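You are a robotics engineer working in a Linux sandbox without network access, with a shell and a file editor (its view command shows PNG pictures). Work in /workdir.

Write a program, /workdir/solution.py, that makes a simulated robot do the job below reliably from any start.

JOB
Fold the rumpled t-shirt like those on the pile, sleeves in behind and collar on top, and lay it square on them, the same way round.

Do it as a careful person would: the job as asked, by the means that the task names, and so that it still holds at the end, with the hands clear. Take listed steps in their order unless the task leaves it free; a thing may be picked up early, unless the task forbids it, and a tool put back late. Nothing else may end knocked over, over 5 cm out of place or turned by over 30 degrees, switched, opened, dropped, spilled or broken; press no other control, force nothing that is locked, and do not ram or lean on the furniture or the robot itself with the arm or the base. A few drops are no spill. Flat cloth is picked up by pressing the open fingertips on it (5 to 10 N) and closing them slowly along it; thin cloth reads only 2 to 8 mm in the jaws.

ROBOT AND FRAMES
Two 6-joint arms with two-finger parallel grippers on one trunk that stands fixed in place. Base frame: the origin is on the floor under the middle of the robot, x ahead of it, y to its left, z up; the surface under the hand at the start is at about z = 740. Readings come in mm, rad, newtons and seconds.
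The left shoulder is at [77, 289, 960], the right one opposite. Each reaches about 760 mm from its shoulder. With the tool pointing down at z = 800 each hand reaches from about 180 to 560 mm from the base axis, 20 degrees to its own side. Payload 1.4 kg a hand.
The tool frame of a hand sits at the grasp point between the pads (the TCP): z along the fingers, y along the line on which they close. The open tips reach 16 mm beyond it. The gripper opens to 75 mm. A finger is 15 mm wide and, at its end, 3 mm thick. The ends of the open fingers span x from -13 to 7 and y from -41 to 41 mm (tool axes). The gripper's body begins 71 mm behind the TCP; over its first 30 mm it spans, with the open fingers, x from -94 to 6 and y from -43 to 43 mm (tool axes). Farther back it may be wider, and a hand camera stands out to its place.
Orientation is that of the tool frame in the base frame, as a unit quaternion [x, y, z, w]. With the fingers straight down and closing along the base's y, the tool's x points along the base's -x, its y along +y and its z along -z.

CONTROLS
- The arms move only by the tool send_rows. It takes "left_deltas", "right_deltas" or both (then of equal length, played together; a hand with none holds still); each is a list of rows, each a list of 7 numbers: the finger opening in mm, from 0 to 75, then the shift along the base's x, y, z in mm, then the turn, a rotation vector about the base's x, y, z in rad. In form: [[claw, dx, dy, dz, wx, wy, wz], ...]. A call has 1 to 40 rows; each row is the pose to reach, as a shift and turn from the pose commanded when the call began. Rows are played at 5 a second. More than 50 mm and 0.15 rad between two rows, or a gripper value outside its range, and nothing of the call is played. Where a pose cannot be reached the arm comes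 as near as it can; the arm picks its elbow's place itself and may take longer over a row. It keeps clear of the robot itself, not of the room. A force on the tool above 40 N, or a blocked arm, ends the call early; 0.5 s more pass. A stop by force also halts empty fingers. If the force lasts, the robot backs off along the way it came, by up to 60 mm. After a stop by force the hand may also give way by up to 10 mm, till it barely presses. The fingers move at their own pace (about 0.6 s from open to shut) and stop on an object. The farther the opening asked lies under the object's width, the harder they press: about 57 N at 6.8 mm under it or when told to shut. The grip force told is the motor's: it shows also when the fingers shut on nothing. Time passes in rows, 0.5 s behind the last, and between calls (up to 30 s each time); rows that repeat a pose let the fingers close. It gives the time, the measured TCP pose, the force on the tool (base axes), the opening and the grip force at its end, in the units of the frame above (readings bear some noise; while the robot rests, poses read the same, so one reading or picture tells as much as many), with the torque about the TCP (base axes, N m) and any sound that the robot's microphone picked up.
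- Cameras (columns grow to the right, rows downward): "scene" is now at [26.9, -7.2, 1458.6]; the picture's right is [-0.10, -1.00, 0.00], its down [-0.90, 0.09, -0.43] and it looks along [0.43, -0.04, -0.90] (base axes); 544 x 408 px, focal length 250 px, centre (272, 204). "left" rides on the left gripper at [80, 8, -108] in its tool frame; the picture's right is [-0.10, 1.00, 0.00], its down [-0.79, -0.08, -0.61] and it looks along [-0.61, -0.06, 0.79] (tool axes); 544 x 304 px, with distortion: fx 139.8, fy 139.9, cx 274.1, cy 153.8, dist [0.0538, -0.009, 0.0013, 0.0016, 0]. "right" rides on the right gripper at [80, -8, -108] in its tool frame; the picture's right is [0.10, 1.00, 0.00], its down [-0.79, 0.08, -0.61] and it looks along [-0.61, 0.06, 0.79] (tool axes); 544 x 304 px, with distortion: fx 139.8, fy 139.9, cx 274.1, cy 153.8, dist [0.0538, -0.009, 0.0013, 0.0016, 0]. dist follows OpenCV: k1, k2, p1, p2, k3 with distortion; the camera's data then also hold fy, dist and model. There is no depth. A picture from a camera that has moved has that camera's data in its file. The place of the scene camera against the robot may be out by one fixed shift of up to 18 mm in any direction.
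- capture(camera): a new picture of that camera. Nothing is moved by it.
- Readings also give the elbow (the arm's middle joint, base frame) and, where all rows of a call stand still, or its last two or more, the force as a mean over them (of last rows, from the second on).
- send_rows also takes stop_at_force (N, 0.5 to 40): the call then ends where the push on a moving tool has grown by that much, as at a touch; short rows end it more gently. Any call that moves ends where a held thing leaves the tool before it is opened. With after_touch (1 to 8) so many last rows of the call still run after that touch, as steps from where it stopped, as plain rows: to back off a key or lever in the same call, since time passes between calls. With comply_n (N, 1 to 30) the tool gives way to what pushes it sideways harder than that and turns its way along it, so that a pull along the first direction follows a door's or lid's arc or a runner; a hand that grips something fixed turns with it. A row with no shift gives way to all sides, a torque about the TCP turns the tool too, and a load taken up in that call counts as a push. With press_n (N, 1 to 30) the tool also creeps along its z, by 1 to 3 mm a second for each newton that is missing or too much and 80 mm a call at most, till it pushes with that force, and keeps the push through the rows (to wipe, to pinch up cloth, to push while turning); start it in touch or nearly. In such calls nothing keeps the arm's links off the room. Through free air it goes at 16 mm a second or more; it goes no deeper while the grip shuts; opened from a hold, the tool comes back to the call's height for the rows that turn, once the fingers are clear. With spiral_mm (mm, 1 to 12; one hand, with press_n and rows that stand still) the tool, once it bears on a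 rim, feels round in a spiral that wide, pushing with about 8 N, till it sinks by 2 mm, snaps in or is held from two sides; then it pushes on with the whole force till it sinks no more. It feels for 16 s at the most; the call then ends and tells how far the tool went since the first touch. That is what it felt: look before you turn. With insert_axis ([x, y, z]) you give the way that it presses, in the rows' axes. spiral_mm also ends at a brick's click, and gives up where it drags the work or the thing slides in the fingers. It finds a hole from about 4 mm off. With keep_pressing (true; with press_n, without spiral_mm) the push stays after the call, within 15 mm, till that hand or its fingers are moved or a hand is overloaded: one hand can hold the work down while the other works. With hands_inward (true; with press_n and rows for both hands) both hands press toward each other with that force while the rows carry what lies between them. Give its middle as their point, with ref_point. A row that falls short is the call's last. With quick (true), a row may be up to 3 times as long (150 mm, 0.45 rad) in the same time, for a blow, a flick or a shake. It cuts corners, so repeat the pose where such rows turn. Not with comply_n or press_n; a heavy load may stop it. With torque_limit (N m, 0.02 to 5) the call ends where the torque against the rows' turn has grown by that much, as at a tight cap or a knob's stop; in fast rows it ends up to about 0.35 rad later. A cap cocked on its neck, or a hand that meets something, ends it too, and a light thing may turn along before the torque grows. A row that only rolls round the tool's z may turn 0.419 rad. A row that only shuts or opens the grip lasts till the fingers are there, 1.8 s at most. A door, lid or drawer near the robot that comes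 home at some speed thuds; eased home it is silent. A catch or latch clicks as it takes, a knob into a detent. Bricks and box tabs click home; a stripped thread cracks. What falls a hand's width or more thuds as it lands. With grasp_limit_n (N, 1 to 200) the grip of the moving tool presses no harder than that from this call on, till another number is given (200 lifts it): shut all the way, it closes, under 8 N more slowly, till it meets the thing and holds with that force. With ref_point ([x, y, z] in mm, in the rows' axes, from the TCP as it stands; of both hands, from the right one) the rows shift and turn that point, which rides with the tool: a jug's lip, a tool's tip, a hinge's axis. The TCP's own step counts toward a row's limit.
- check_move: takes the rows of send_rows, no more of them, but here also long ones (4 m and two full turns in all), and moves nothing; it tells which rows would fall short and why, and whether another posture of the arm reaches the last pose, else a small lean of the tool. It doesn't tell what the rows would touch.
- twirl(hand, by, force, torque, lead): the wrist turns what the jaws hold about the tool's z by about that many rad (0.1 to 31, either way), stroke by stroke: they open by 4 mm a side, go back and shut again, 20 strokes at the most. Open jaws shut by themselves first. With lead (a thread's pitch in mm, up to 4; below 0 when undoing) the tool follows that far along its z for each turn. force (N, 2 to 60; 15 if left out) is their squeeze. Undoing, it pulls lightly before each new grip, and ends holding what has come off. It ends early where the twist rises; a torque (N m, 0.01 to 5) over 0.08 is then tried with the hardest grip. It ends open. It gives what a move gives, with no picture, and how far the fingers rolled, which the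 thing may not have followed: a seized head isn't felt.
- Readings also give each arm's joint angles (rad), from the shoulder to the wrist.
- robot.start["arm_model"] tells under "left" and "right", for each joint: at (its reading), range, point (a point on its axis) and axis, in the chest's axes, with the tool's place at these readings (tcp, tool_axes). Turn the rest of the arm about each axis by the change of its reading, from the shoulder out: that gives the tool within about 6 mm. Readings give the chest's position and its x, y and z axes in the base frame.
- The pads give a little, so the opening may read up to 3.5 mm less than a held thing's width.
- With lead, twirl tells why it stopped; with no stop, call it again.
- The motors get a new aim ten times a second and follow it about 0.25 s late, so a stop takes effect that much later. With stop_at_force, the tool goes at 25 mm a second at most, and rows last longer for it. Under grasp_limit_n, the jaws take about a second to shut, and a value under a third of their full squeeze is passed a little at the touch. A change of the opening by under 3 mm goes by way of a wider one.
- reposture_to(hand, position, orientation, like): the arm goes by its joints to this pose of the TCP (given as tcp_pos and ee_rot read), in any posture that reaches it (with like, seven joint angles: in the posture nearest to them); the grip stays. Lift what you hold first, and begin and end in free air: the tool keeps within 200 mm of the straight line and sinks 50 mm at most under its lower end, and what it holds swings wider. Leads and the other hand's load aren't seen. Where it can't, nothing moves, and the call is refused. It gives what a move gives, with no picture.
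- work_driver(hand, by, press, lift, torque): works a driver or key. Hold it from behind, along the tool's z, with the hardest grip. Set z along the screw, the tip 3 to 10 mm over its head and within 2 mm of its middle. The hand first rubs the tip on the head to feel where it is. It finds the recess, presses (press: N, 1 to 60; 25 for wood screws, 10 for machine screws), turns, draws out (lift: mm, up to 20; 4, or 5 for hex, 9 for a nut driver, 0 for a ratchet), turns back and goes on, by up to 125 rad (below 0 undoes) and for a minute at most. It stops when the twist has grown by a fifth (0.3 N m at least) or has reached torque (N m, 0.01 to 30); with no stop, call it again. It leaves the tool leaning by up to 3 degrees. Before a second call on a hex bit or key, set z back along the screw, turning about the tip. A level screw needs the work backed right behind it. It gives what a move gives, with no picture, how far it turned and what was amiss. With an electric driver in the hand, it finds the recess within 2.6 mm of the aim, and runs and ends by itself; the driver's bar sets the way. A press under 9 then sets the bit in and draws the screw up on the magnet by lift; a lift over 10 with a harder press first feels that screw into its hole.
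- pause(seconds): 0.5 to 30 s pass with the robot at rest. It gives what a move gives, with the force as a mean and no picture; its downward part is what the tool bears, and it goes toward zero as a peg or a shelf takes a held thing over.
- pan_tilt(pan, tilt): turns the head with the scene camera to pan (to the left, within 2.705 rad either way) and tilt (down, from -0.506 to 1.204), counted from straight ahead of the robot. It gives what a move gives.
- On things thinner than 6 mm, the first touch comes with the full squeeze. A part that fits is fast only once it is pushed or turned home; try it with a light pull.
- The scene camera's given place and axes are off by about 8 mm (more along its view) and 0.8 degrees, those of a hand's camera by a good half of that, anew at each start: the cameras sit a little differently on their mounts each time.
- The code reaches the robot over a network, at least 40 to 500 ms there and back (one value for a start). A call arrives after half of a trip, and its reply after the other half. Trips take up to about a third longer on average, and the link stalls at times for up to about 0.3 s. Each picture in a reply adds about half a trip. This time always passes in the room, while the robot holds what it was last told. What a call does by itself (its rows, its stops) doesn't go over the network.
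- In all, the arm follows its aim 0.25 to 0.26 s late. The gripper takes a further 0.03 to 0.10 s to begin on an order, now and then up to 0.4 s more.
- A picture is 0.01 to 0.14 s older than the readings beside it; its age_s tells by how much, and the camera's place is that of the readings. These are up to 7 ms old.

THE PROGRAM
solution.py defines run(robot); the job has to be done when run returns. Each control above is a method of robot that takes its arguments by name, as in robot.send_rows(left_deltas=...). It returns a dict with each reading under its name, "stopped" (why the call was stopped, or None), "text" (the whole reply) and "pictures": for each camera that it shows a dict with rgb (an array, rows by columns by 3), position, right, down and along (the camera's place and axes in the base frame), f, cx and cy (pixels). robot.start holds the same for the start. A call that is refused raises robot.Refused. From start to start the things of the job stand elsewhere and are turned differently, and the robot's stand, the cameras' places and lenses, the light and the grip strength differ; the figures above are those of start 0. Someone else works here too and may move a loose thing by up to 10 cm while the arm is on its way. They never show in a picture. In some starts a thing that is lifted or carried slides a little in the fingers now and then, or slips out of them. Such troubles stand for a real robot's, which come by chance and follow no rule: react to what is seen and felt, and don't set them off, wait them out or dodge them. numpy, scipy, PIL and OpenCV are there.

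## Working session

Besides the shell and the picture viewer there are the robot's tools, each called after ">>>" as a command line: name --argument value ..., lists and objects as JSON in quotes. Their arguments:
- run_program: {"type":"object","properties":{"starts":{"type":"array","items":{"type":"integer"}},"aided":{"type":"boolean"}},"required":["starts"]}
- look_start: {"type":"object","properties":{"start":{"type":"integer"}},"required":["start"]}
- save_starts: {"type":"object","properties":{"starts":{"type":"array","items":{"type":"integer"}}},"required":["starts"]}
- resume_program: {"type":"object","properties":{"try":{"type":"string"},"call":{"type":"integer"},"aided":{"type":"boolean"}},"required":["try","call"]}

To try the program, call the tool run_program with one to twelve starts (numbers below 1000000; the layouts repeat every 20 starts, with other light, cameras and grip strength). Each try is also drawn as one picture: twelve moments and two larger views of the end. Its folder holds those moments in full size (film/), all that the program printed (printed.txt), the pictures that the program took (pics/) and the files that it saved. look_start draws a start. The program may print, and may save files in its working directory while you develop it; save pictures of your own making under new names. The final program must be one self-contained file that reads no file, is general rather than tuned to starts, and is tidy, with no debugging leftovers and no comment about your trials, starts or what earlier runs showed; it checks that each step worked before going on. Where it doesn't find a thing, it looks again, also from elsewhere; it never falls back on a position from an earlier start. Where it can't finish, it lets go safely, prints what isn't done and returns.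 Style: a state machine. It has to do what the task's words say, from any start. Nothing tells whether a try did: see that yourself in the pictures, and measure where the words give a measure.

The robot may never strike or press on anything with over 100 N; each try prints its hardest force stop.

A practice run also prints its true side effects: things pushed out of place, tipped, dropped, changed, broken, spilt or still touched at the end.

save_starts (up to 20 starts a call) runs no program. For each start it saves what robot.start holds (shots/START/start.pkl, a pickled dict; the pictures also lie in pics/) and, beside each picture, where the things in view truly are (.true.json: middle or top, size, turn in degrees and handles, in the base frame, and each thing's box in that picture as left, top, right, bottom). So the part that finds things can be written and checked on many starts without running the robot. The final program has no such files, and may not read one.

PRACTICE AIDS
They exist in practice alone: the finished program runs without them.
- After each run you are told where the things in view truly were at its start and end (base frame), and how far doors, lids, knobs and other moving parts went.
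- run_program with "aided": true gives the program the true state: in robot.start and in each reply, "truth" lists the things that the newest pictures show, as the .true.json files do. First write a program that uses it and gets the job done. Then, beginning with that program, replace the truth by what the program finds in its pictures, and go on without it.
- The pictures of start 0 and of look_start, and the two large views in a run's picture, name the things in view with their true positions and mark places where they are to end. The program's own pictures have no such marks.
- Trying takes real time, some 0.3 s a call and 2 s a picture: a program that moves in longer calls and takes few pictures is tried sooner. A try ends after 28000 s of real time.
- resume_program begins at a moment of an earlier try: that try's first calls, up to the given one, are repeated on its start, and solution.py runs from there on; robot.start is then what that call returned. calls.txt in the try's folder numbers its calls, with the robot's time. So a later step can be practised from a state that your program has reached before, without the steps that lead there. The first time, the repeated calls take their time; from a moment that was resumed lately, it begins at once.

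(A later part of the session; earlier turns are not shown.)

```bash
cd /workdir; cat dev/shapes.py dev/dbg.py dev/t_lays.py dev/lib.py dev/ed.py dev/lay.py dev/stage.py dev/sum.sh
```

```text
class Offsets:
    """Learns, from the hand cameras, how far a hand lies in the scene camera's plan view from where it is read."""

    SPREAD = np.array([20, 20] + [0.015] * 4 + [4, 4, 5, 5] * 2)  # the camera's shift and skew, each arm's own errors

    def __init__(self):
        self.sightings, self.errors = [], np.zeros(len(self.SPREAD))

    def effects(self, hand, point):
        out = toward(bearing(hand, point))
        arm = np.column_stack([np.eye(2), out, across(out)])
        skew = np.kron(np.eye(2), np.asarray(point[:2]) - [450, 0])
        return np.hstack([np.eye(2), skew, *(arm * (h == hand) for h in HANDS)]) * self.SPREAD

    def add(self, hand, point, offset, sureness):
        weight = np.linalg.inv(np.linalg.inv(sureness) + 5.0**2 * np.eye(2))
        self.sightings.append((self.effects(hand, point), offset, weight))
        for _ in range(20):
            normal, pull = np.eye(len(self.errors)), np.zeros(len(self.errors))
            for effects, seen, weight in self.sightings:
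                miss = seen - effects @ self.errors
                trusted = weight / (1 + miss @ weight @ miss / 4)
                normal += effects.T @ trusted @ effects
                pull += effects.T @ trusted @ seen
            self.errors = np.linalg.solve(normal, pull)

    def get(self, hand, point):
        return self.effects(hand, point) @ self.errors


# ---------------------------------------------------------------- shapes

SHIRT_WIDTH, SHIRT_LENGTH = 478.0, 678.0
NECK_HALF, NECK_DEPTH = 84.0, 24.0  # of the neckline between the collar's tips
PILE_WIDTH, PILE_LENGTH, PILE_HEIGHT = 286.0, 372.0, 39.0
PACKET_HEIGHT = PILE_HEIGHT + 26
PRINT_BACK = 43.0  # how far the print of a folded shirt lies behind its middle


@dataclass
class Box:
    """A rectangle on the table; its length lies along the heading yaw."""
    centre: np.ndarray
    yaw: float
    length: float
    width: float

    def point(self, ahead, left):
        return self.centre + ahead * toward(self.yaw) + left * across(toward(self.yaw))

    def local(self, points):
        return (points - self.centre) @ np.array([toward(self.yaw), across(toward(self.yaw))]).T

    def corners(self, margin=0.0):
        return np.array([self.point(a * (self.length / 2 + margin), b * (self.width / 2 + margin))
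                         for a, b in ((1, 1), (-1, 1), (-1, -1), (1, -1))])


def fit_box(outline, yaw):
    """The rectangle that runs along most of an outline, its length nearest to the heading yaw."""
    turned = math.radians(cv2.minAreaRect(np.float32(outline))[2])
    yaw += wrap(4 * (turned - yaw)) / 4
    rough = Box(outline.mean(axis=0), yaw, 0, 0)
    low, high = np.percentile(rough.local(outline), [7, 93], axis=0)

    def misses(p):
        return (np.abs(Box(p[:2], *p[2:]).local(outline)) - p[3:] / 2).max(axis=1)

    p = least_squares(misses, [*rough.point(*(low + high) / 2), yaw, *(high - low)],
                      loss="cauchy", f_scale=6.0, x_scale=[1, 1, 0.005, 1, 1]).x
    return Box(p[:2], *p[2:])


def evenly(outline):
    """The outline with a point for each mm."""
    closed = gaussian_filter1d(outline, 1.0, axis=0, mode="wrap")[[*range(len(outline)), 0]]
    way = np.concatenate([[0], np.cumsum(np.linalg.norm(np.diff(closed, axis=0), axis=1))])
    return np.column_stack([np.interp(np.arange(way[-1]), way, c) for c in closed.T])


def fit_line(points):
    """A point on the line, its direction from the first point to the last, and how far the points stray."""
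    middle = points.mean(axis=0)
    direction = np.linalg.svd(points - middle, full_matrices=False)[2][0]
    direction *= np.sign(direction @ (points[-1] - points[0]))
    return middle, direction, float(np.std((points - middle) @ across(direction)))


def crossing(p, d, q, e):
    return p + d * ((q - p) @ across(e)) / (d @ across(e))


@dataclass
class Side:
    """A side of the shirt: its hem corner and the directions up the side seam and into the cloth."""
    corner: np.ndarray
    up: np.ndarray
    inward: np.ndarray
    stray: float
    beyond: np.ndarray  # the outline from the corner on, up the seam and round the sleeve


def find_sides(outline):
    """The square corners of an outline from which a straight edge as long as a side seam starts, straightest first."""
    line, sides = evenly(outline), []
    before, after = line - np.roll(line, 35, 0), np.roll(line, -35, 0) - line
    bend = np.arctan2(np.sum(across(before) * after, axis=1), np.sum(before * after, axis=1))
    for i in np.flatnonzero((bend > 1.0) & (bend == maximum_filter1d(bend, 71, mode="wrap"))):
        for way in (1, -1):
            path = line[(i + way * np.arange(len(line))) % len(line)]
            hem, foot, seam = fit_line(path[-8:-50:-1]), fit_line(path[8:80]), fit_line(path[10:310])
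            if abs(hem[1] @ foot[1]) < 0.45:
                sides.append(Side(crossing(*hem[:2], *foot[:2]), seam[1], way * across(seam[1]), seam[2], path))
    return sorted(sides, key=lambda side: side.stray)


def find_print(picture, height, within):
    """The middle of the orange block printed on the chest, if it shows inside this outline."""
    ink = np.clip(-picture.plan(picture.tint, height), 0, 1) * (depth_in(filled(within)) > 8)
    blurred = cv2.GaussianBlur(np.float32(ink), (0, 0), 15 / CELL)
    if blurred.max() < 0.27:
        return None
    near = np.linalg.norm(PLAN - PLAN.reshape(-1, 2)[blurred.argmax()], axis=2) < 50
    block = np.clip(ink - 0.8 * blurred.max(), 0, 0.4 * blurred.max()) * near
    return np.average(PLAN.reshape(-1, 2), axis=0, weights=block.ravel())


def footprint(picture, height):
    """The plan view of what stands this high, free of what its height adds in a slanting view."""
    both = picture.cloth_at(height - 5) & picture.cloth_at(5)
    return cv2.morphologyEx(np.uint8(both), cv2.MORPH_OPEN, disc(6)) > 0


def find_pile(picture, shirt=None):
    """The top shirt of the pile, heading toward its collar; the loose shirt's outline helps where the two touch."""
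    found = outlines(footprint(picture, PILE_HEIGHT), 50000)
    if shirt is not None:
        found += outlines(footprint(picture, PILE_HEIGHT) & (depth_in(filled(shirt)) < -10), 50000)
    for outline in found:
        box = max((fit_box(outline, yaw) for yaw in (0, math.pi / 2)), key=lambda b: b.length)
        beyond = (np.abs(box.local(outline)) - [box.length / 2, box.width / 2]).max()
        if abs(box.length - 342) > 30 or abs(box.width - 275) > 30 or beyond > 30:
            continue
        middle = find_print(picture, PILE_HEIGHT, box.corners(-30))
        if middle is not None:
            yaw = wrap(box.yaw + math.pi * (box.local(middle)[0] > 0))
            return Box(middle + PRINT_BACK * toward(yaw), yaw, PILE_LENGTH, PILE_WIDTH)
    return None


def find_shirt(picture, pile):
    """The outline of the cloth that lies beside the pile."""
    corners = pile.corners(20)
    shadows = hit(picture.place, np.array([at(c, PILE_HEIGHT) for c in corners]) - picture.place, 4)
    hidden = filled(cv2.convexHull(np.float32([*corners, *shadows]))[:, 0])
    found = outlines(picture.cloth_at(4) & ~hidden, 15000)
    return found[0] if found else None


def way_out(depth, start, direction):
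    """How far it is from a point in a shape to its edge."""
    return float(np.argmax(sample(depth, start + np.arange(600)[:, None] * direction) < 0))


def rear_edge(depth, inside, yaw, half_width):
    """The straight edge behind a point in a shape, as a frame that heads into the shape, and how far it strays."""
    starts = [Box(inside, yaw, 0, 0).point(0, left) for left in np.linspace(-half_width, half_width, 17)]
    middle, along, stray = fit_line(np.array([p - way_out(depth, p, -toward(yaw)) * toward(yaw) for p in starts]))
    return Box(middle, heading(-across(along)), 0, 0), stray


def hem_spots(shirt):
    """Where to pinch the two corners of the hem: the foot of the straightest seam and the corner a hem's length on."""
    sides = find_sides(shirt)
    for side in sides[:1]:
        hem = side.beyond[::-1]
        for other in sides:
            if abs(np.argmin(np.linalg.norm(hem - other.corner, axis=1)) - SHIRT_WIDTH) < 60:
                spots = [s.beyond[0] + 32 * unit(s.beyond[40] + s.beyond[-40] - 2 * s.beyond[0]) for s in (side, other)]
                return dict(zip(HANDS, sorted(spots, key=lambda p: -p[1])))
    return None


def waist_spots(picture, shirt):
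    """Where to pinch the two seams of a shirt spread with its hem toward the robot, to fold it to the pile's length."""
    depth = depth_in(filled(shirt))
    near = shirt[shirt[:, 0] < shirt[:, 0].min() + 250]
    hem, stray = rear_edge(depth, (near.min(axis=0) + near.max(axis=0)) / 2, 0.0, 175)
    hull = cv2.convexHull(np.float32(shirt - [15, 0]))
    chest = cv2.intersectConvexConvex(hull, np.float32(Box(hem.point(425, 0), hem.yaw, 140, 220).corners()))[1]
    middle = None if chest is None else find_print(picture, 4, chest[:, 0])
    ahead = 273 + (0 if middle is None else np.clip(0.7 * (hem.local(middle)[0] - 425), -25, 15))
    waist, left = hem.point(ahead, 0), across(toward(hem.yaw))
    seams = {hand: way_out(depth, waist, SIDE[hand] * left) for hand in HANDS}
    print('waist', hem.centre, round(hem.yaw, 2), round(stray, 1), seams, int(ahead), None if middle is None else hem.local(middle))  # DEV
    if stray > 15 or abs(hem.yaw) > 0.3 or min(seams.values()) < 160 or not 380 < sum(seams.values()) < 580:
        return None
    return {hand: waist + SIDE[hand] * (min(seams[hand], SHIRT_WIDTH / 2) - 22) * left for hand in HANDS}


def find_collar(outline):
    """The collar at the front end of an outline: the middle between its tips, its slant and how far the edge strays."""
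    lefts, span = np.arange(-170, 171, 2.0), np.arange(-106, 107, 2.0)
    edge = np.array([outline[np.abs(outline[:, 1] - left) < 2, 0].max(initial=0) for left in lefts])
    shape = np.minimum(NECK_DEPTH * ((span / NECK_HALF) ** 2 - 1), 0.46 * (NECK_HALF - np.abs(span)))
    fits = []
    for left in np.arange(-64, 65, 2.0):
        rest = np.interp(left + span, lefts, edge) - shape
        slant, ahead = np.polyfit(span, rest, 1)
        fits.append((np.array([ahead, left]), slant, np.std(rest - slant * span)))
    return min(fits, key=lambda fit: fit[2] + 8 * abs(fit[1]))


@dataclass
class Halved:
    """A shirt folded once, print up: a frame on its fold behind the print, with the collar and the print in that frame."""
    fold: Box
    collar: np.ndarray
    print_ahead: float


def find_halved(picture, shirt, yaw):
    depth, middle = depth_in(filled(shirt)), find_print(picture, 8, shirt)
    if middle is None:
        return None
    fold, stray = rear_edge(depth, middle - 40 * toward(yaw), yaw, 130)
    ahead, left = fold.local(middle)
    fold.centre = fold.point(0, left)
    collar, slant, collar_stray = find_collar(fold.local(shirt))
    print('halved', fold.centre, round(fold.yaw, 2), 'stray', round(stray, 1), 'print', int(ahead), 'collar', collar, round(slant, 2), round(collar_stray, 1), 'chest', int(collar[0] - ahead), 'seams', [way_out(depth, fold.point(50, 0), s * across(toward(fold.yaw))) for s in (1, -1)])  # DEV
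    return Halved(fold, collar, ahead) if stray < 10 and abs(wrap(fold.yaw - yaw)) < 0.3 else None


@dataclass
class Packet:
    """How the folded shirt lies on the pile, in the pile's frame."""
    far: np.ndarray  # how far its left edge lies beyond the pile's, near the fold and near the shoulder
    beyond: np.ndarray  # how far anything lies beyond the pile's collar end, left side, fold and right side
    creases: float  # DEV
    shift: np.ndarray  # of its print from that of the shirt below, None if it does not show
    shoulder: float  # how far ahead its left shoulder reaches


def stack_outline(picture, near):
    found = outlines(footprint(picture, PACKET_HEIGHT), 30000)
    return min(found, key=lambda outline: np.linalg.norm(outline.mean(axis=0) - near), default=None)


def find_packet(picture, pile):
    outline = stack_outline(picture, pile.centre)
    if outline is None:
        return None
    middle = find_print(picture, PACKET_HEIGHT, Box(pile.point(-PRINT_BACK, 0), pile.yaw, 220, 220).corners())
    edge, half = pile.local(outline), np.array([pile.length, pile.width]) / 2
    far = [np.mean([edge[np.abs(edge[:, 0] - ahead - step) < 5, 1].max(initial=0) for step in (-25, 0, 25)])
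           for ahead in (-110, 80)]
    shade = cv2.GaussianBlur(picture.plan(np.log(picture.light), PACKET_HEIGHT), (0, 0), 3 / CELL)
    slope = np.hypot(*np.gradient(shade)) / CELL
    plain = filled(Box(pile.point(-25, 15), pile.yaw, 270, 200).corners())
    plain &= ~filled(Box(pile.point(12 - PRINT_BACK, 0) if middle is None else middle + 12 * toward(pile.yaw), pile.yaw, 135, 150).corners())
    plain &= depth_in(picture.plan(picture.tint, PACKET_HEIGHT) > -0.3) > 14
    creases = float(np.sqrt(np.mean(slope[plain] ** 2)) * 1000) if plain.any() else math.inf
    return Packet(far - half[1], np.ravel([edge.max(axis=0) - half, -edge.min(axis=0) - half]), creases,
                  None if middle is None else pile.local(middle) + [PRINT_BACK, 0], edge[edge[:, 1] > 108, 0].max(initial=0))


def find_stack(picture, expected):
    """The pile with the folded shirt on it, as a frame at the middle of that shirt's print."""
    outline = stack_outline(picture, expected.centre)
    if outline is None:
        return None
    box = fit_box(outline, expected.yaw)
    middle = find_print(picture, PACKET_HEIGHT, box.corners(-25))
    return replace(box, centre=box.point(-35, 0) if middle is None else middle)


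# ---------------------------------------------------------------- sliding the pile

PILE_GYRATION = 18800.0  # mm²: a push that passes the middle at a distance d bends its way by d / this per mm


@dataclass
class Stroke:
    """A push on the pile's left (1) or right (-1) side, so far ahead of its middle and so far off square."""
    side: int
    ahead: float
    slant: float
    way: float

    def pile_after(self, pile, share=1.0):
        push = self.slant - self.side * math.pi / 2
        turn = across([self.ahead, self.side * pile.width / 2]) @ toward(push) * self.way * share / PILE_GYRATION
        chord = self.way * share * np.sinc(turn / 2 / math.pi)
        return replace(pile, centre=pile.centre + chord * toward(pile.yaw + push + turn / 2), yaw=pile.yaw + turn)

    def finger(self, pile, share, gap):
        """Where the finger is, gap off the pile's side, and the heading that this side faces."""
        pile = self.pile_after(pile, share)
        return pile.point(self.ahead, self.side * (pile.width / 2 + gap)), pile.yaw + self.side * math.pi / 2

    def lack_of_room(self, pile):
        """By how much the finger would come too near to the robot, and too far from it."""
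        path = np.array([self.finger(pile, share, gap)[0] for share, gap in ((0, 40), (0.35, 0), (0.7, 0), (1, 10))])
        away = np.linalg.norm(path - arm_foot("right"), axis=1)
        return np.maximum([255 - path[:, 0].min(), 235 - away.min(), (away.max() - (550 if self.side > 0 else 600)) / 2], 0)


def plan_stroke(pile, goal):
    """The first of the one or two strokes that bring the pile nearest to the goal."""
    def misses(p, sides):
        moved, lacks = pile, []
        for stroke in (Stroke(side, *p[3 * i:3 * i + 3]) for i, side in enumerate(sides)):
            lacks += [*stroke.lack_of_room(moved), 0.02 * stroke.ahead, 25 * stroke.slant, 0.03 * stroke.way]
            moved = stroke.pile_after(moved)
        return np.array([*(moved.centre - goal.centre), 150 * wrap(moved.yaw - goal.yaw), *lacks])

    plans = []
    for sides in ((1,), (-1,), (1, -1), (-1, 1)):
        limits = [[-160, -0.42, 5] * len(sides), [140, 0.42, 330] * len(sides)]
        if len(sides) == 2 and sides[0] * pile.local(goal.centre)[1] > 0:
            limits[1][2] = 70
        fit = least_squares(misses, [0, 0, 50] * len(sides), bounds=limits, x_scale=[50, 0.2, 50] * len(sides),
                            args=(sides,), max_nfev=40)
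        plans.append((np.linalg.norm(fit.fun) + 14 * len(sides), Stroke(sides[0], *fit.x[:3])))
    return min(plans, key=lambda plan: plan[0])[1]
import time
T0 = time.time()
np.set_printoptions(precision=1, suppress=True, linewidth=200)
SIG = np.array([[317.2, 103.4, 963.5, 307.9, -128.8, 987.9], [304.5, 138.2, 997.9, 311.2, -127.4, 963.7], [319.5, 98.1, 963.7, 300.6, -145.6, 1005.0], [307.1, 130.4, 963.4, 317.5, -104.7, 963.4], [257.9, 93.8, 1014.8, 300.7, -145.7, 985.7], [320.5, 101.1, 963.2, 343.8, -194.7, 963.2], [262.8, 78.8, 1001.2, 350.6, -182.3, 963.4], [255.1, 97.1, 1017.7, 314.6, -115.6, 963.0], [302.7, 144.1, 963.1, 257.3, -94.1, 1018.6], [306.3, 133.7, 963.1, 266.2, -59.6, 963.3], [283.3, 177.3, 998.0, 272.1, -25.4, 963.6], [256.2, 94.2, 1009.5, 339.1, -203.3, 963.1], [353.1, 179.0, 963.4, 319.6, -100.5, 963.4], [310.6, 122.2, 998.7, 249.1, -111.6, 1025.0], [324.3, 87.0, 963.3, 302.3, -141.6, 963.5], [272.0, 40.4, 963.1, 293.7, -265.2, 1009.1], [317.0, 107.1, 985.0, 292.1, -161.6, 985.8], [316.4, 114.2, 962.8, 314.2, -116.4, 963.3], [321.1, 95.9, 963.2, 300.9, -145.5, 1003.3], [315.4, 110.0, 963.4, 312.1, -120.2, 963.4]])
def layout(robot): return int(np.argmin(np.linalg.norm(SIG - (robot.start['left_tcp_pos'] + robot.start['right_tcp_pos']), axis=1)))
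import builtins, os
def print(*a):
    if os.environ.get('MOCK'): builtins.print(*a)
    else:
        with open('log.txt', 'a') as f: builtins.print(*a, file=f)


def balls(hand, tip, axes):
    q=joint_angles(hand,tip,axes);out=np.array([*toward(-SIDE[hand]*q[0]),0]);up=np.array([0,0,1.])
    sh=np.array([*arm_foot(hand),SHOULDER_Z])+20*out;el=sh+UPPER_ARM*(math.sin(q[1])*out+math.cos(q[1])*up)
    pitch=q[3]+q[1]+q[2]-math.pi/2;w=tip-182.3*axes[:,2]-41*axes[:,0];pj=w-74*(math.cos(pitch)*out-math.sin(pitch)*up)
    T=lambda *v:tip+axes@(np.array(v,float)-TIP)
    return np.array([sh,(sh+el)/2,el,(el+pj)/2,(el+3*pj)/4,pj,w,T(-44,0,-125),T(-44,0,-85),T(90,0,-112),T(-15,0,-35)])
RAD=np.array([65,55,70,55,55,60,65,55,62,38,40.])
class Bot(Arms):
    def show(s, tag='', hands=HANDS):
        for h in hands:
            print(tag, h[0], np.int_(s.tip(h)), 'err', np.int_(s.felt_tip(h) - s.tip(h)), 'F', np.int_(s.reading[h + '_ft_force']), 'open', s.reading[h + '_opening'], s.reading[h + '_gripper_force'])
    def send(s, rows, **kw):
        for h in rows[0]:
            last = joint_angles(h, s.tip(h), s.turn[h])
            for r in rows:
                q = joint_angles(h, *r[h][:2]); m = slack(h, *r[h][:2])
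                if m < 0: print('  unreachable', h, r[h][0], round(m, 2), np.degrees(q))
                elif np.abs(q - last).max() > 0.36: print('  JUMP', h, r[h][0], np.degrees(q - last))
                last = q
        if len(rows[0]) == 2:
            G = np.array([np.linalg.norm(balls('left', *r['left'][:2])[:, None] - balls('right', *r['right'][:2]), axis=2) - RAD[:, None] - RAD for r in rows])
            i = np.unravel_index(G.argmin(), G.shape)
            if G.min() < 25: print('  GAP', int(G.min()), np.array(i), rows[i[0]]['left'][0], rows[i[0]]['right'][0])
        for h in rows[0]:
            low = min(balls(h, *r[h][:2])[9, 2] for r in rows) - 30
            if low < 785: print('  CAMLOW', h, int(low), rows[-1][h][0])
        ok = super().send(rows, **kw)
        extra = [l for l in s.reading['text'].split('\n') if not l.startswith(('time_s', 'left_', 'right_', 'chest', 'head', 'left joints', 'right joints', 'stops so far'))]
        if extra: print('  NOTE', extra)
        if not ok: print('  NOTE', s.reading['stopped']); s.show('stop')
        return ok
    def told(s, cam, r):
        s.truth = next((t for t in r.get('truth', []) if 'neck' in t), None)
        if cam == 'scene' and not s.truth: print('  pic')
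        for t in r.get('truth', []):
            if 'neck' in t and cam == 'scene': print('  truth', np.int_(t['own_corners']).tolist(), 'neck', np.int_(t['neck']).tolist(), 'top', t['top_z'], 'corners', np.int_(t['corners']).tolist(), 'centre', t['centre'])
        P = sorted([t for t in r.get('truth', []) if 'neck' not in t], key=lambda t: -t['centre'][2])
        if P: print('  PILE', [(np.int_(t['centre']).tolist(), t['yaw'] + 90) for t in P])
V = {}
import sys;sys.path.insert(0,'/workdir/dev')
from lib import *
ims=[];rows=[]
for d in sorted(glob.glob('/workdir/runs/031_*')):
    ps=sorted(glob.glob(d+'/pics/*_scene.png'));i=0;n=0
    for l in open(d+'/log.txt'):
        if l.startswith(('  truth','  pic')): i+=1
        if l.startswith('LAY'):
            kind=l.split()[1];data=load(ps[min(i,len(ps)-1)]);p=Picture(data)
            dep=depth_in(p.cloth_at(4))
            W=[]
            for x in (470,510,550):
                ys=np.arange(-330,331.);v=sample(dep,np.column_stack([np.full(len(ys),x),ys]))>0
                # outermost edges contiguous from +-150
                L=150+np.argmax(~v[480:]);R=150+np.argmax(~v[:181][::-1]);W.append((int(L),int(R)))
            builtins.print(d[-2:],n,kind,W,sum(W[1]));rows.append((kind,n,sum(W[1]),*W[1]));n+=1
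            im=ortho(data,z=742,xr=(150,950),yr=(-350,350),s=0.32);cv2.putText(im,d[-2:]+' '+kind,(30,im.shape[0]-5),0,0.5,(0,255,255));ims.append(im)
for k in set(r[0] for r in rows):
    for f in (0,1):
        a=np.array([r[2:] for r in rows if r[0]==k and (r[1]>0)==f])
        if len(a): builtins.print(k,'later' if f else 'first',len(a),a.mean(0).round(),a[:,0])
cv2.imwrite('/workdir/view/lays.png',tile(ims,8))
import sys,os;sys.path.insert(0,'/workdir/dev');os.environ['MOCK']='1'
from vis import *
import re
exec(''.join(open(f'/workdir/dev/{n}.py').read() for n in 'arms sight shapes dbg'.split()))
num=lambda s:[float(x) for x in re.findall(r'-?\d+\.?\d*',s.replace('float64',''))]
def stages(run,what):
    for d in sorted(glob.glob(f'/workdir/runs/{run}_*'),key=lambda p:int(p.split('start')[-1])):
        ps=sorted(glob.glob(d+'/pics/*_scene.png'));i=0;T=E=None
        for l in open(d+'/log.txt'):
            if l.startswith(('  truth','  pic')): i+=1;T=num(l)
            if l.startswith('LOOK'): E=num(l)[:3]
            if l.startswith(what): yield os.path.basename(d),ps[min(i,len(ps)-1)],T,Box(np.array(E[:2]),E[2],372,286)
def sub(f,a,b):
    s=open(f).read(); assert s.count(a)==1,(f,a,s.count(a)); open(f,'w').write(s.replace(a,b))
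def between(f,a,b,new):
    s=open(f).read(); i=s.index(a); j=s.index(b,i) if b else len(s); open(f,'w').write(s[:i]+new+s[j:])
import sys,re,glob,numpy as np
num=lambda s:[float(x) for x in re.findall(r'-?\d+\.?\d*',s.replace('float64',''))]
f=lambda v:','.join(str(int(round(x))) for x in v)
for d in sorted(glob.glob(f'/workdir/runs/{sys.argv[1]}_*'),key=lambda p:int(p.split('start')[-1])):
    P=None;k=d.split('start')[-1]
    for l in open(d+'/log.txt'):
        if l.startswith('VAR'): print(k,re.sub("[ ':{}]",'',l[4:-1]),end=' ')
        if l.startswith('halved'): n=num(l);print('pf',int(n[4]),'L',f(n[5:7]),end=' ')
        if l.startswith(('FAIL','  NOTE')): print(re.sub(r".*\((left|right) hand\): the",r'\1',l.strip())[:45],end=' ')
        if l.startswith('  PILE'): P=num(l)[:4]
        if l.startswith('  truth'): T=num(l)
        if P is None: continue
        a=np.radians(P[3]);R=np.array([[np.cos(a),np.sin(a)],[-np.sin(a),np.cos(a)]]);loc=lambda p:f(R@(np.array(p[:2])-P[:2]))
        if l.startswith('laid l'): n=num(l);L=loc(np.add(n[:2],n[3:5]))
        if l.startswith('laid r'): n=num(l);Rr=loc(np.add(n[:2],n[3:5]));o=n[9]
        if l.startswith('PACKET') and len(sys.argv)>2: n=num(l);print('\n   held L',L,'R',Rr,o,'neck',loc(T[12:14]),'far',f(n[:2]),'bey',f(n[2:6]),'cr',f(n[6:7]),'sh',f(n[7:9]),'fs',f(n[9:10]),'lag',f(n[-1:]),'early'*('True' in l),end='')
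        if l.startswith('FINAL'):
            n=num(l);print('\n   FINAL neck',loc(T[12:14]),'hem',loc(T[0:2]),loc(T[3:5]),'slv',loc(T[6:8]),loc(T[9:11]),'top',int(T[15]),'corn',*sorted(loc(T[16+3*i:18+3*i]) for i in range(4)),'far',f(n[:2]),'bey',f(n[2:6]),'cr',f(n[6:7]),'sh',f(n[7:9]),end=' ')
    print()
# stage.py RUN what [-k starts]: plan views of the picture taken at a stage (by the PIC lines of the log)
import sys;sys.path.insert(0,'/workdir/dev')
from vis import *
import re
run,what=sys.argv[1:3];ks=sys.argv[3].split(',') if len(sys.argv)>3 else None;ims=[]
for d in sorted(glob.glob(f'/workdir/runs/{run}_*'),key=lambda p:int(p.split('start')[-1])):
    if ks and d.split('start')[-1] not in ks: continue
    ps=sorted(glob.glob(d+'/pics/*_scene.png'));i=0;hits=[]
    for l in open(d+'/log.txt'):
        if l.startswith('  truth') or l.startswith('  pic'): i+=1
        if l.startswith(what): hits.append(i)
    r,z,s={'waist':((150,950,-350,450),742,0.44),'halved':((150,850,-200,500),745,0.5)}.get(what,((240,780,-610,-70),800,0.65))
    for i in hits if len(sys.argv)>4 else hits[-1:]:
        im=ortho(load(ps[i]),z=z,xr=r[:2],yr=r[2:],s=s);cv2.putText(im,os.path.basename(d)+' '+os.path.basename(ps[i])[:3],(30,im.shape[0]-5),0,0.5,(0,255,255));ims.append(im)
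cv2.imwrite(f'/workdir/view/{what}.png',tile(ims,4))
for d in $(ls -d /workdir/runs/$1_* | sort -V); do echo -n "${d##*start}: "; grep -E "$2" $d/log.txt | sed -E 's/(\.[0-9]{2})[0-9]+/\1/g; s/np.float64//g; s/array//g; s/ +/ /g' | cut -c1-${3:-170} | paste -s -d'|'; done; date
```

```bash
cd /workdir; python3 dev/stage.py 033 halved; cp view/halved.png view/h33.png; python3 dev/stage.py 032 halved; cp view/halved.png view/h32.png; sh dev/sum.sh 032 "^waist|^halved" 150 | cut -c1-290; sh dev/sum.sh 033 "^waist|^halved" 150 | cut -c1-290
```

```text
88: waist [256.2 -2. ] 0.02 2.8 {'left': 207.0, 'right': 240.0} 279 [438.3 -30.4]|halved [469.8 341.4] -1.37 stray 0.6 print 148 collar [366.2 12. ] -0.04 5.1 chest 217 seams [232.0, 234.0]|halved [469.8 341.5] -1.37 stray 0.7 print 148 collar [366.2 12. ] -0.04 5.2 chest 217 seams [232.0,
89: waist [253.3 -7. ] -0.02 2.4 {'left': 224.0, 'right': 239.0} 275 [433.4 -21.2]|halved [452.9 338.2] -1.38 stray 1.5 print 162 collar [388.1 -2. ] -0.01 6.8 chest 225 seams [240.0, 238.0]|halved [452.8 338.3] -1.38 stray 1.5 print 162 collar [388.1 -2. ] -0.01 6.7 chest 225 seams [240.0
90: waist [266.9 15. ] 0.0 1.3 {'left': 224.0, 'right': 237.0} 269 [424.9 6.5]|halved [486.7 320.1] -1.25 stray 1.8 print 151 collar [362.4 20. ] -0.13 5.8 chest 210 seams [226.0, 256.0]|halved [486.7 320.1] -1.25 stray 1.8 print 151 collar [362.3 20. ] -0.12 6.0 chest 210 seams [226.0, 25
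91: waist [269.7 -13. ] -0.01 2.0 {'left': 230.0, 'right': 239.0} 268 [422.3 -13.3]|halved [490.5 338.9] -1.34 stray 0.7 print 145 collar [363.2 10. ] -0.14 5.5 chest 217 seams [241.0, 250.0]|halved [490.3 338.8] -1.34 stray 0.8 print 145 collar [363.4 8. ] -0.13 5.4 chest 217 seams [242.0
92: waist [238.9 9. ] 0.03 1.7 {'left': 212.0, 'right': 226.0} 259 [410.6 -14.8]|halved [445.4 341.5] -1.32 stray 1.2 print 136 collar [348.7 2. ] -0.05 4.8 chest 211 seams [227.0, 233.0]|halved [445.5 341.4] -1.32 stray 1.2 print 136 collar [348.7 2. ] -0.05 4.7 chest 211 seams [227.0, 23
93: waist [271.9 -6. ] 0.04 0.4 {'left': 228.0, 'right': 245.0} 256 [406. -13.7]|halved [482.3 372.3] -1.35 stray 0.5 print 151 collar [375.5 16. ] -0.08 4.4 chest 224 seams [240.0, 251.0]|halved [482.6 372. ] -1.35 stray 0.4 print 150 collar [375.1 14. ] -0.08 4.4 chest 224 seams [240.0, 
94: waist [254.5 -10. ] 0.01 1.2 {'left': 219.0, 'right': 226.0} 258 [408.2 -14.4]|halved [452. 320.9] -1.35 stray 0.5 print 150 collar [372.5 10. ] -0.06 9.0 chest 221 seams [230.0, 236.0]|halved [452.7 321.1] -1.35 stray 0.5 print 150 collar [372.4 10. ] -0.06 9.0 chest 221 seams [229.0,
95: waist [237.9 3. ] 0.04 1.1 {'left': 219.0, 'right': 234.0} 257 [407.2 -6.6]|halved [443.3 360.1] -1.33 stray 1.5 print 164 collar [383.8 10. ] -0.02 5.6 chest 219 seams [226.0, 246.0]|halved [443.2 360. ] -1.33 stray 1.4 print 164 collar [383.5 10. ] -0.03 5.6 chest 219 seams [226.0, 2
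96: waist [255.1 -9. ] 0.04 1.0 {'left': 220.0, 'right': 231.0} 265 [418. -15.]|halved [459.8 337.7] -1.32 stray 0.5 print 150 collar [361.2 34. ] -0.29 11.4 chest 210 seams [243.0, 244.0]|halved [459.6 337.7] -1.31 stray 0.4 print 150 collar [361.7 34. ] -0.3 11.3 chest 211 seams [244.0, 
97: waist [245.5 -5. ] 0.02 1.4 {'left': 214.0, 'right': 245.0} 255 [404.1 -18.5]|halved [467.8 326.7] -1.34 stray 1.0 print 153 collar [365.8 -2. ] -0.04 4.0 chest 212 seams [236.0, 251.0]|halved [467.8 326.6] -1.34 stray 1.1 print 153 collar [365.6 -2. ] -0.04 4.1 chest 212 seams [236.0,
98: waist [245.6 4. ] 0.03 2.6 {'left': 201.0, 'right': 239.0} 262 [413.7 -20.3]|halved [459.5 342.7] -1.33 stray 0.5 print 137 collar [352.4 30. ] -0.2 6.3 chest 215 seams [251.0, 240.0]|halved [459.4 342.7] -1.33 stray 0.5 print 137 collar [352.4 30. ] -0.2 6.2 chest 215 seams [251.0, 24
99: waist [254.5 13. ] 0.0 2.1 {'left': 228.0, 'right': 234.0} 266 [420.5 -3.4]|halved [475.4 358.1] -1.24 stray 1.6 print 145 collar [362.6 16. ] -0.16 5.3 chest 217 seams [251.0, 249.0]|halved [475.4 358. ] -1.24 stray 1.6 print 145 collar [362.6 16. ] -0.16 5.1 chest 217 seams [251.0, 2
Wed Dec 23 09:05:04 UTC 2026
100: waist [252.1 20. ] 0.02 2.2 {'left': 227.0, 'right': 247.0} 273 [425.5 -12.2]|halved [453.4 370.5] -1.24 stray 0.5 print 161 collar [384. -12.] -0.01 7.3 chest 222 seams [242.0, 242.0]|halved [453.7 370.4] -1.25 stray 0.4 print 161 collar [383.8 -12. ] -0.01 7.3 chest 222 seams [242.0
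101: waist [248.1 -10. ] 0.03 0.9 {'left': 223.0, 'right': 234.0} 270 [420.9 -6.9]|halved [473.4 326.8] -1.3 stray 1.0 print 129 collar [343.8 -64. ] -0.01 10.9 chest 214 seams [244.0, 255.0]|halved [473.5 326.8] -1.3 stray 0.9 print 129 collar [343.6 -64. ] -0.01 11.0 chest 214 seams [244
102: waist [254.5 2. ] 0.03 1.3 {'left': 208.0, 'right': 233.0} 284 [441. -28.2]|halved [446. 343.3] -1.29 stray 2.0 print 145 collar [360. 48.] -0.28 9.3 chest 214 seams [242.0, 240.0]|halved [446.4 343.2] -1.3 stray 2.0 print 145 collar [359.9 48. ] -0.29 9.3 chest 214 seams [242.0, 240.
103: waist [248.3 -26. ] 0.06 2.2 {'left': 203.0, 'right': 219.0} 266 [415.1 -34.4]|halved [407.8 310.8] -1.35 stray 0.9 print 152 collar [374.3 12. ] -0.04 5.7 chest 221 seams [232.0, 232.0]|halved [407.9 310.6] -1.35 stray 0.7 print 152 collar [374.1 14. ] -0.04 5.7 chest 221 seams [232.
104: waist [255. -8.] -0.01 3.8 {'left': 228.0, 'right': 219.0} 253 [396.9 -0.1]|halved [458.3 316.7] -1.35 stray 1.4 print 146 collar [354.3 24. ] -0.21 6.5 chest 207 seams [233.0, 242.0]|halved [458.3 316.7] -1.35 stray 1.3 print 146 collar [354.4 24. ] -0.21 6.5 chest 207 seams [233.0, 
105: waist [260.1 -4. ] 0.05 0.7 {'left': 211.0, 'right': 240.0} 274 [427.3 -17.2]|halved [464.3 365.8] -1.26 stray 2.2 print 159 collar [378.8 -4. ] -0.08 5.1 chest 219 seams [222.0, 239.0]|halved [464.3 365.8] -1.26 stray 2.2 print 159 collar [378.5 -2. ] -0.09 5.0 chest 219 seams [222.0
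106: waist [266.6 -2. ] 0.02 2.2 {'left': 241.0, 'right': 227.0} 271 [423.2 3. ]|halved [474.4 330.5] -1.29 stray 0.4 print 136 collar [354.4 46. ] -0.17 3.5 chest 217 seams [253.0, 261.0]|halved [474.6 330.5] -1.29 stray 0.5 print 136 collar [353.8 48. ] -0.17 3.5 chest 217 seams [253.0, 
107: waist [243.6 13. ] 0.01 0.8 {'left': 207.0, 'right': 234.0} 275 [429.1 -1.3]|halved [483.2 359.4] -1.29 stray 0.7 print 131 collar [336.9 42. ] -0.25 4.6 chest 205 seams [203.0, 262.0]|halved [483.2 359.4] -1.29 stray 0.7 print 131 collar [336.8 42. ] -0.25 4.5 chest 205 seams [204.0,
108: waist [247.8 3. ] -0.02 1.3 {'left': 212.0, 'right': 243.0} 288 [450.2 -24.6]|halved [469. 358.8] -1.37 stray 0.9 print 136 collar [357.6 6. ] -0.03 4.6 chest 221 seams [242.0, 253.0]|halved [469.4 358.6] -1.38 stray 0.9 print 136 collar [357.2 6. ] -0.03 4.6 chest 220 seams [242.0, 2
109: waist [261.1 13. ] -0.06 2.7 {'left': 213.0, 'right': 229.0} 271 [422.2 -13. ]|halved [478.2 335.7] -1.4 stray 0.6 print 143 collar [350.3 24. ] -0.17 3.7 chest 206 seams [230.0, 268.0]|halved [478.3 335.7] -1.4 stray 0.6 print 143 collar [350.3 24. ] -0.17 3.7 chest 206 seams [230.0,
110: waist [274.6 69. ] 0.02 3.0 {'left': 227.0, 'right': 232.0} 271 [422.7 7.1]|halved [492.7 332.4] -1.31 stray 1.0 print 134 collar [342.8 30. ] -0.2 6.5 chest 208 seams [248.0, 254.0]|halved [492.7 332.2] -1.31 stray 0.8 print 134 collar [342.8 30. ] -0.2 6.5 chest 208 seams [250.0, 25
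111: waist [269.4 -10. ] 0.05 2.2 {'left': 205.0, 'right': 249.0} 267 [417.4 -25.8]|halved [483.8 339. ] -1.36 stray 0.7 print 140 collar [354.6 28. ] -0.23 6.1 chest 214 seams [247.0, 253.0]|halved [483.8 338.6] -1.36 stray 0.7 print 140 collar [354.2 28. ] -0.23 6.0 chest 214 seams [248.
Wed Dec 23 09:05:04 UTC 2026
```

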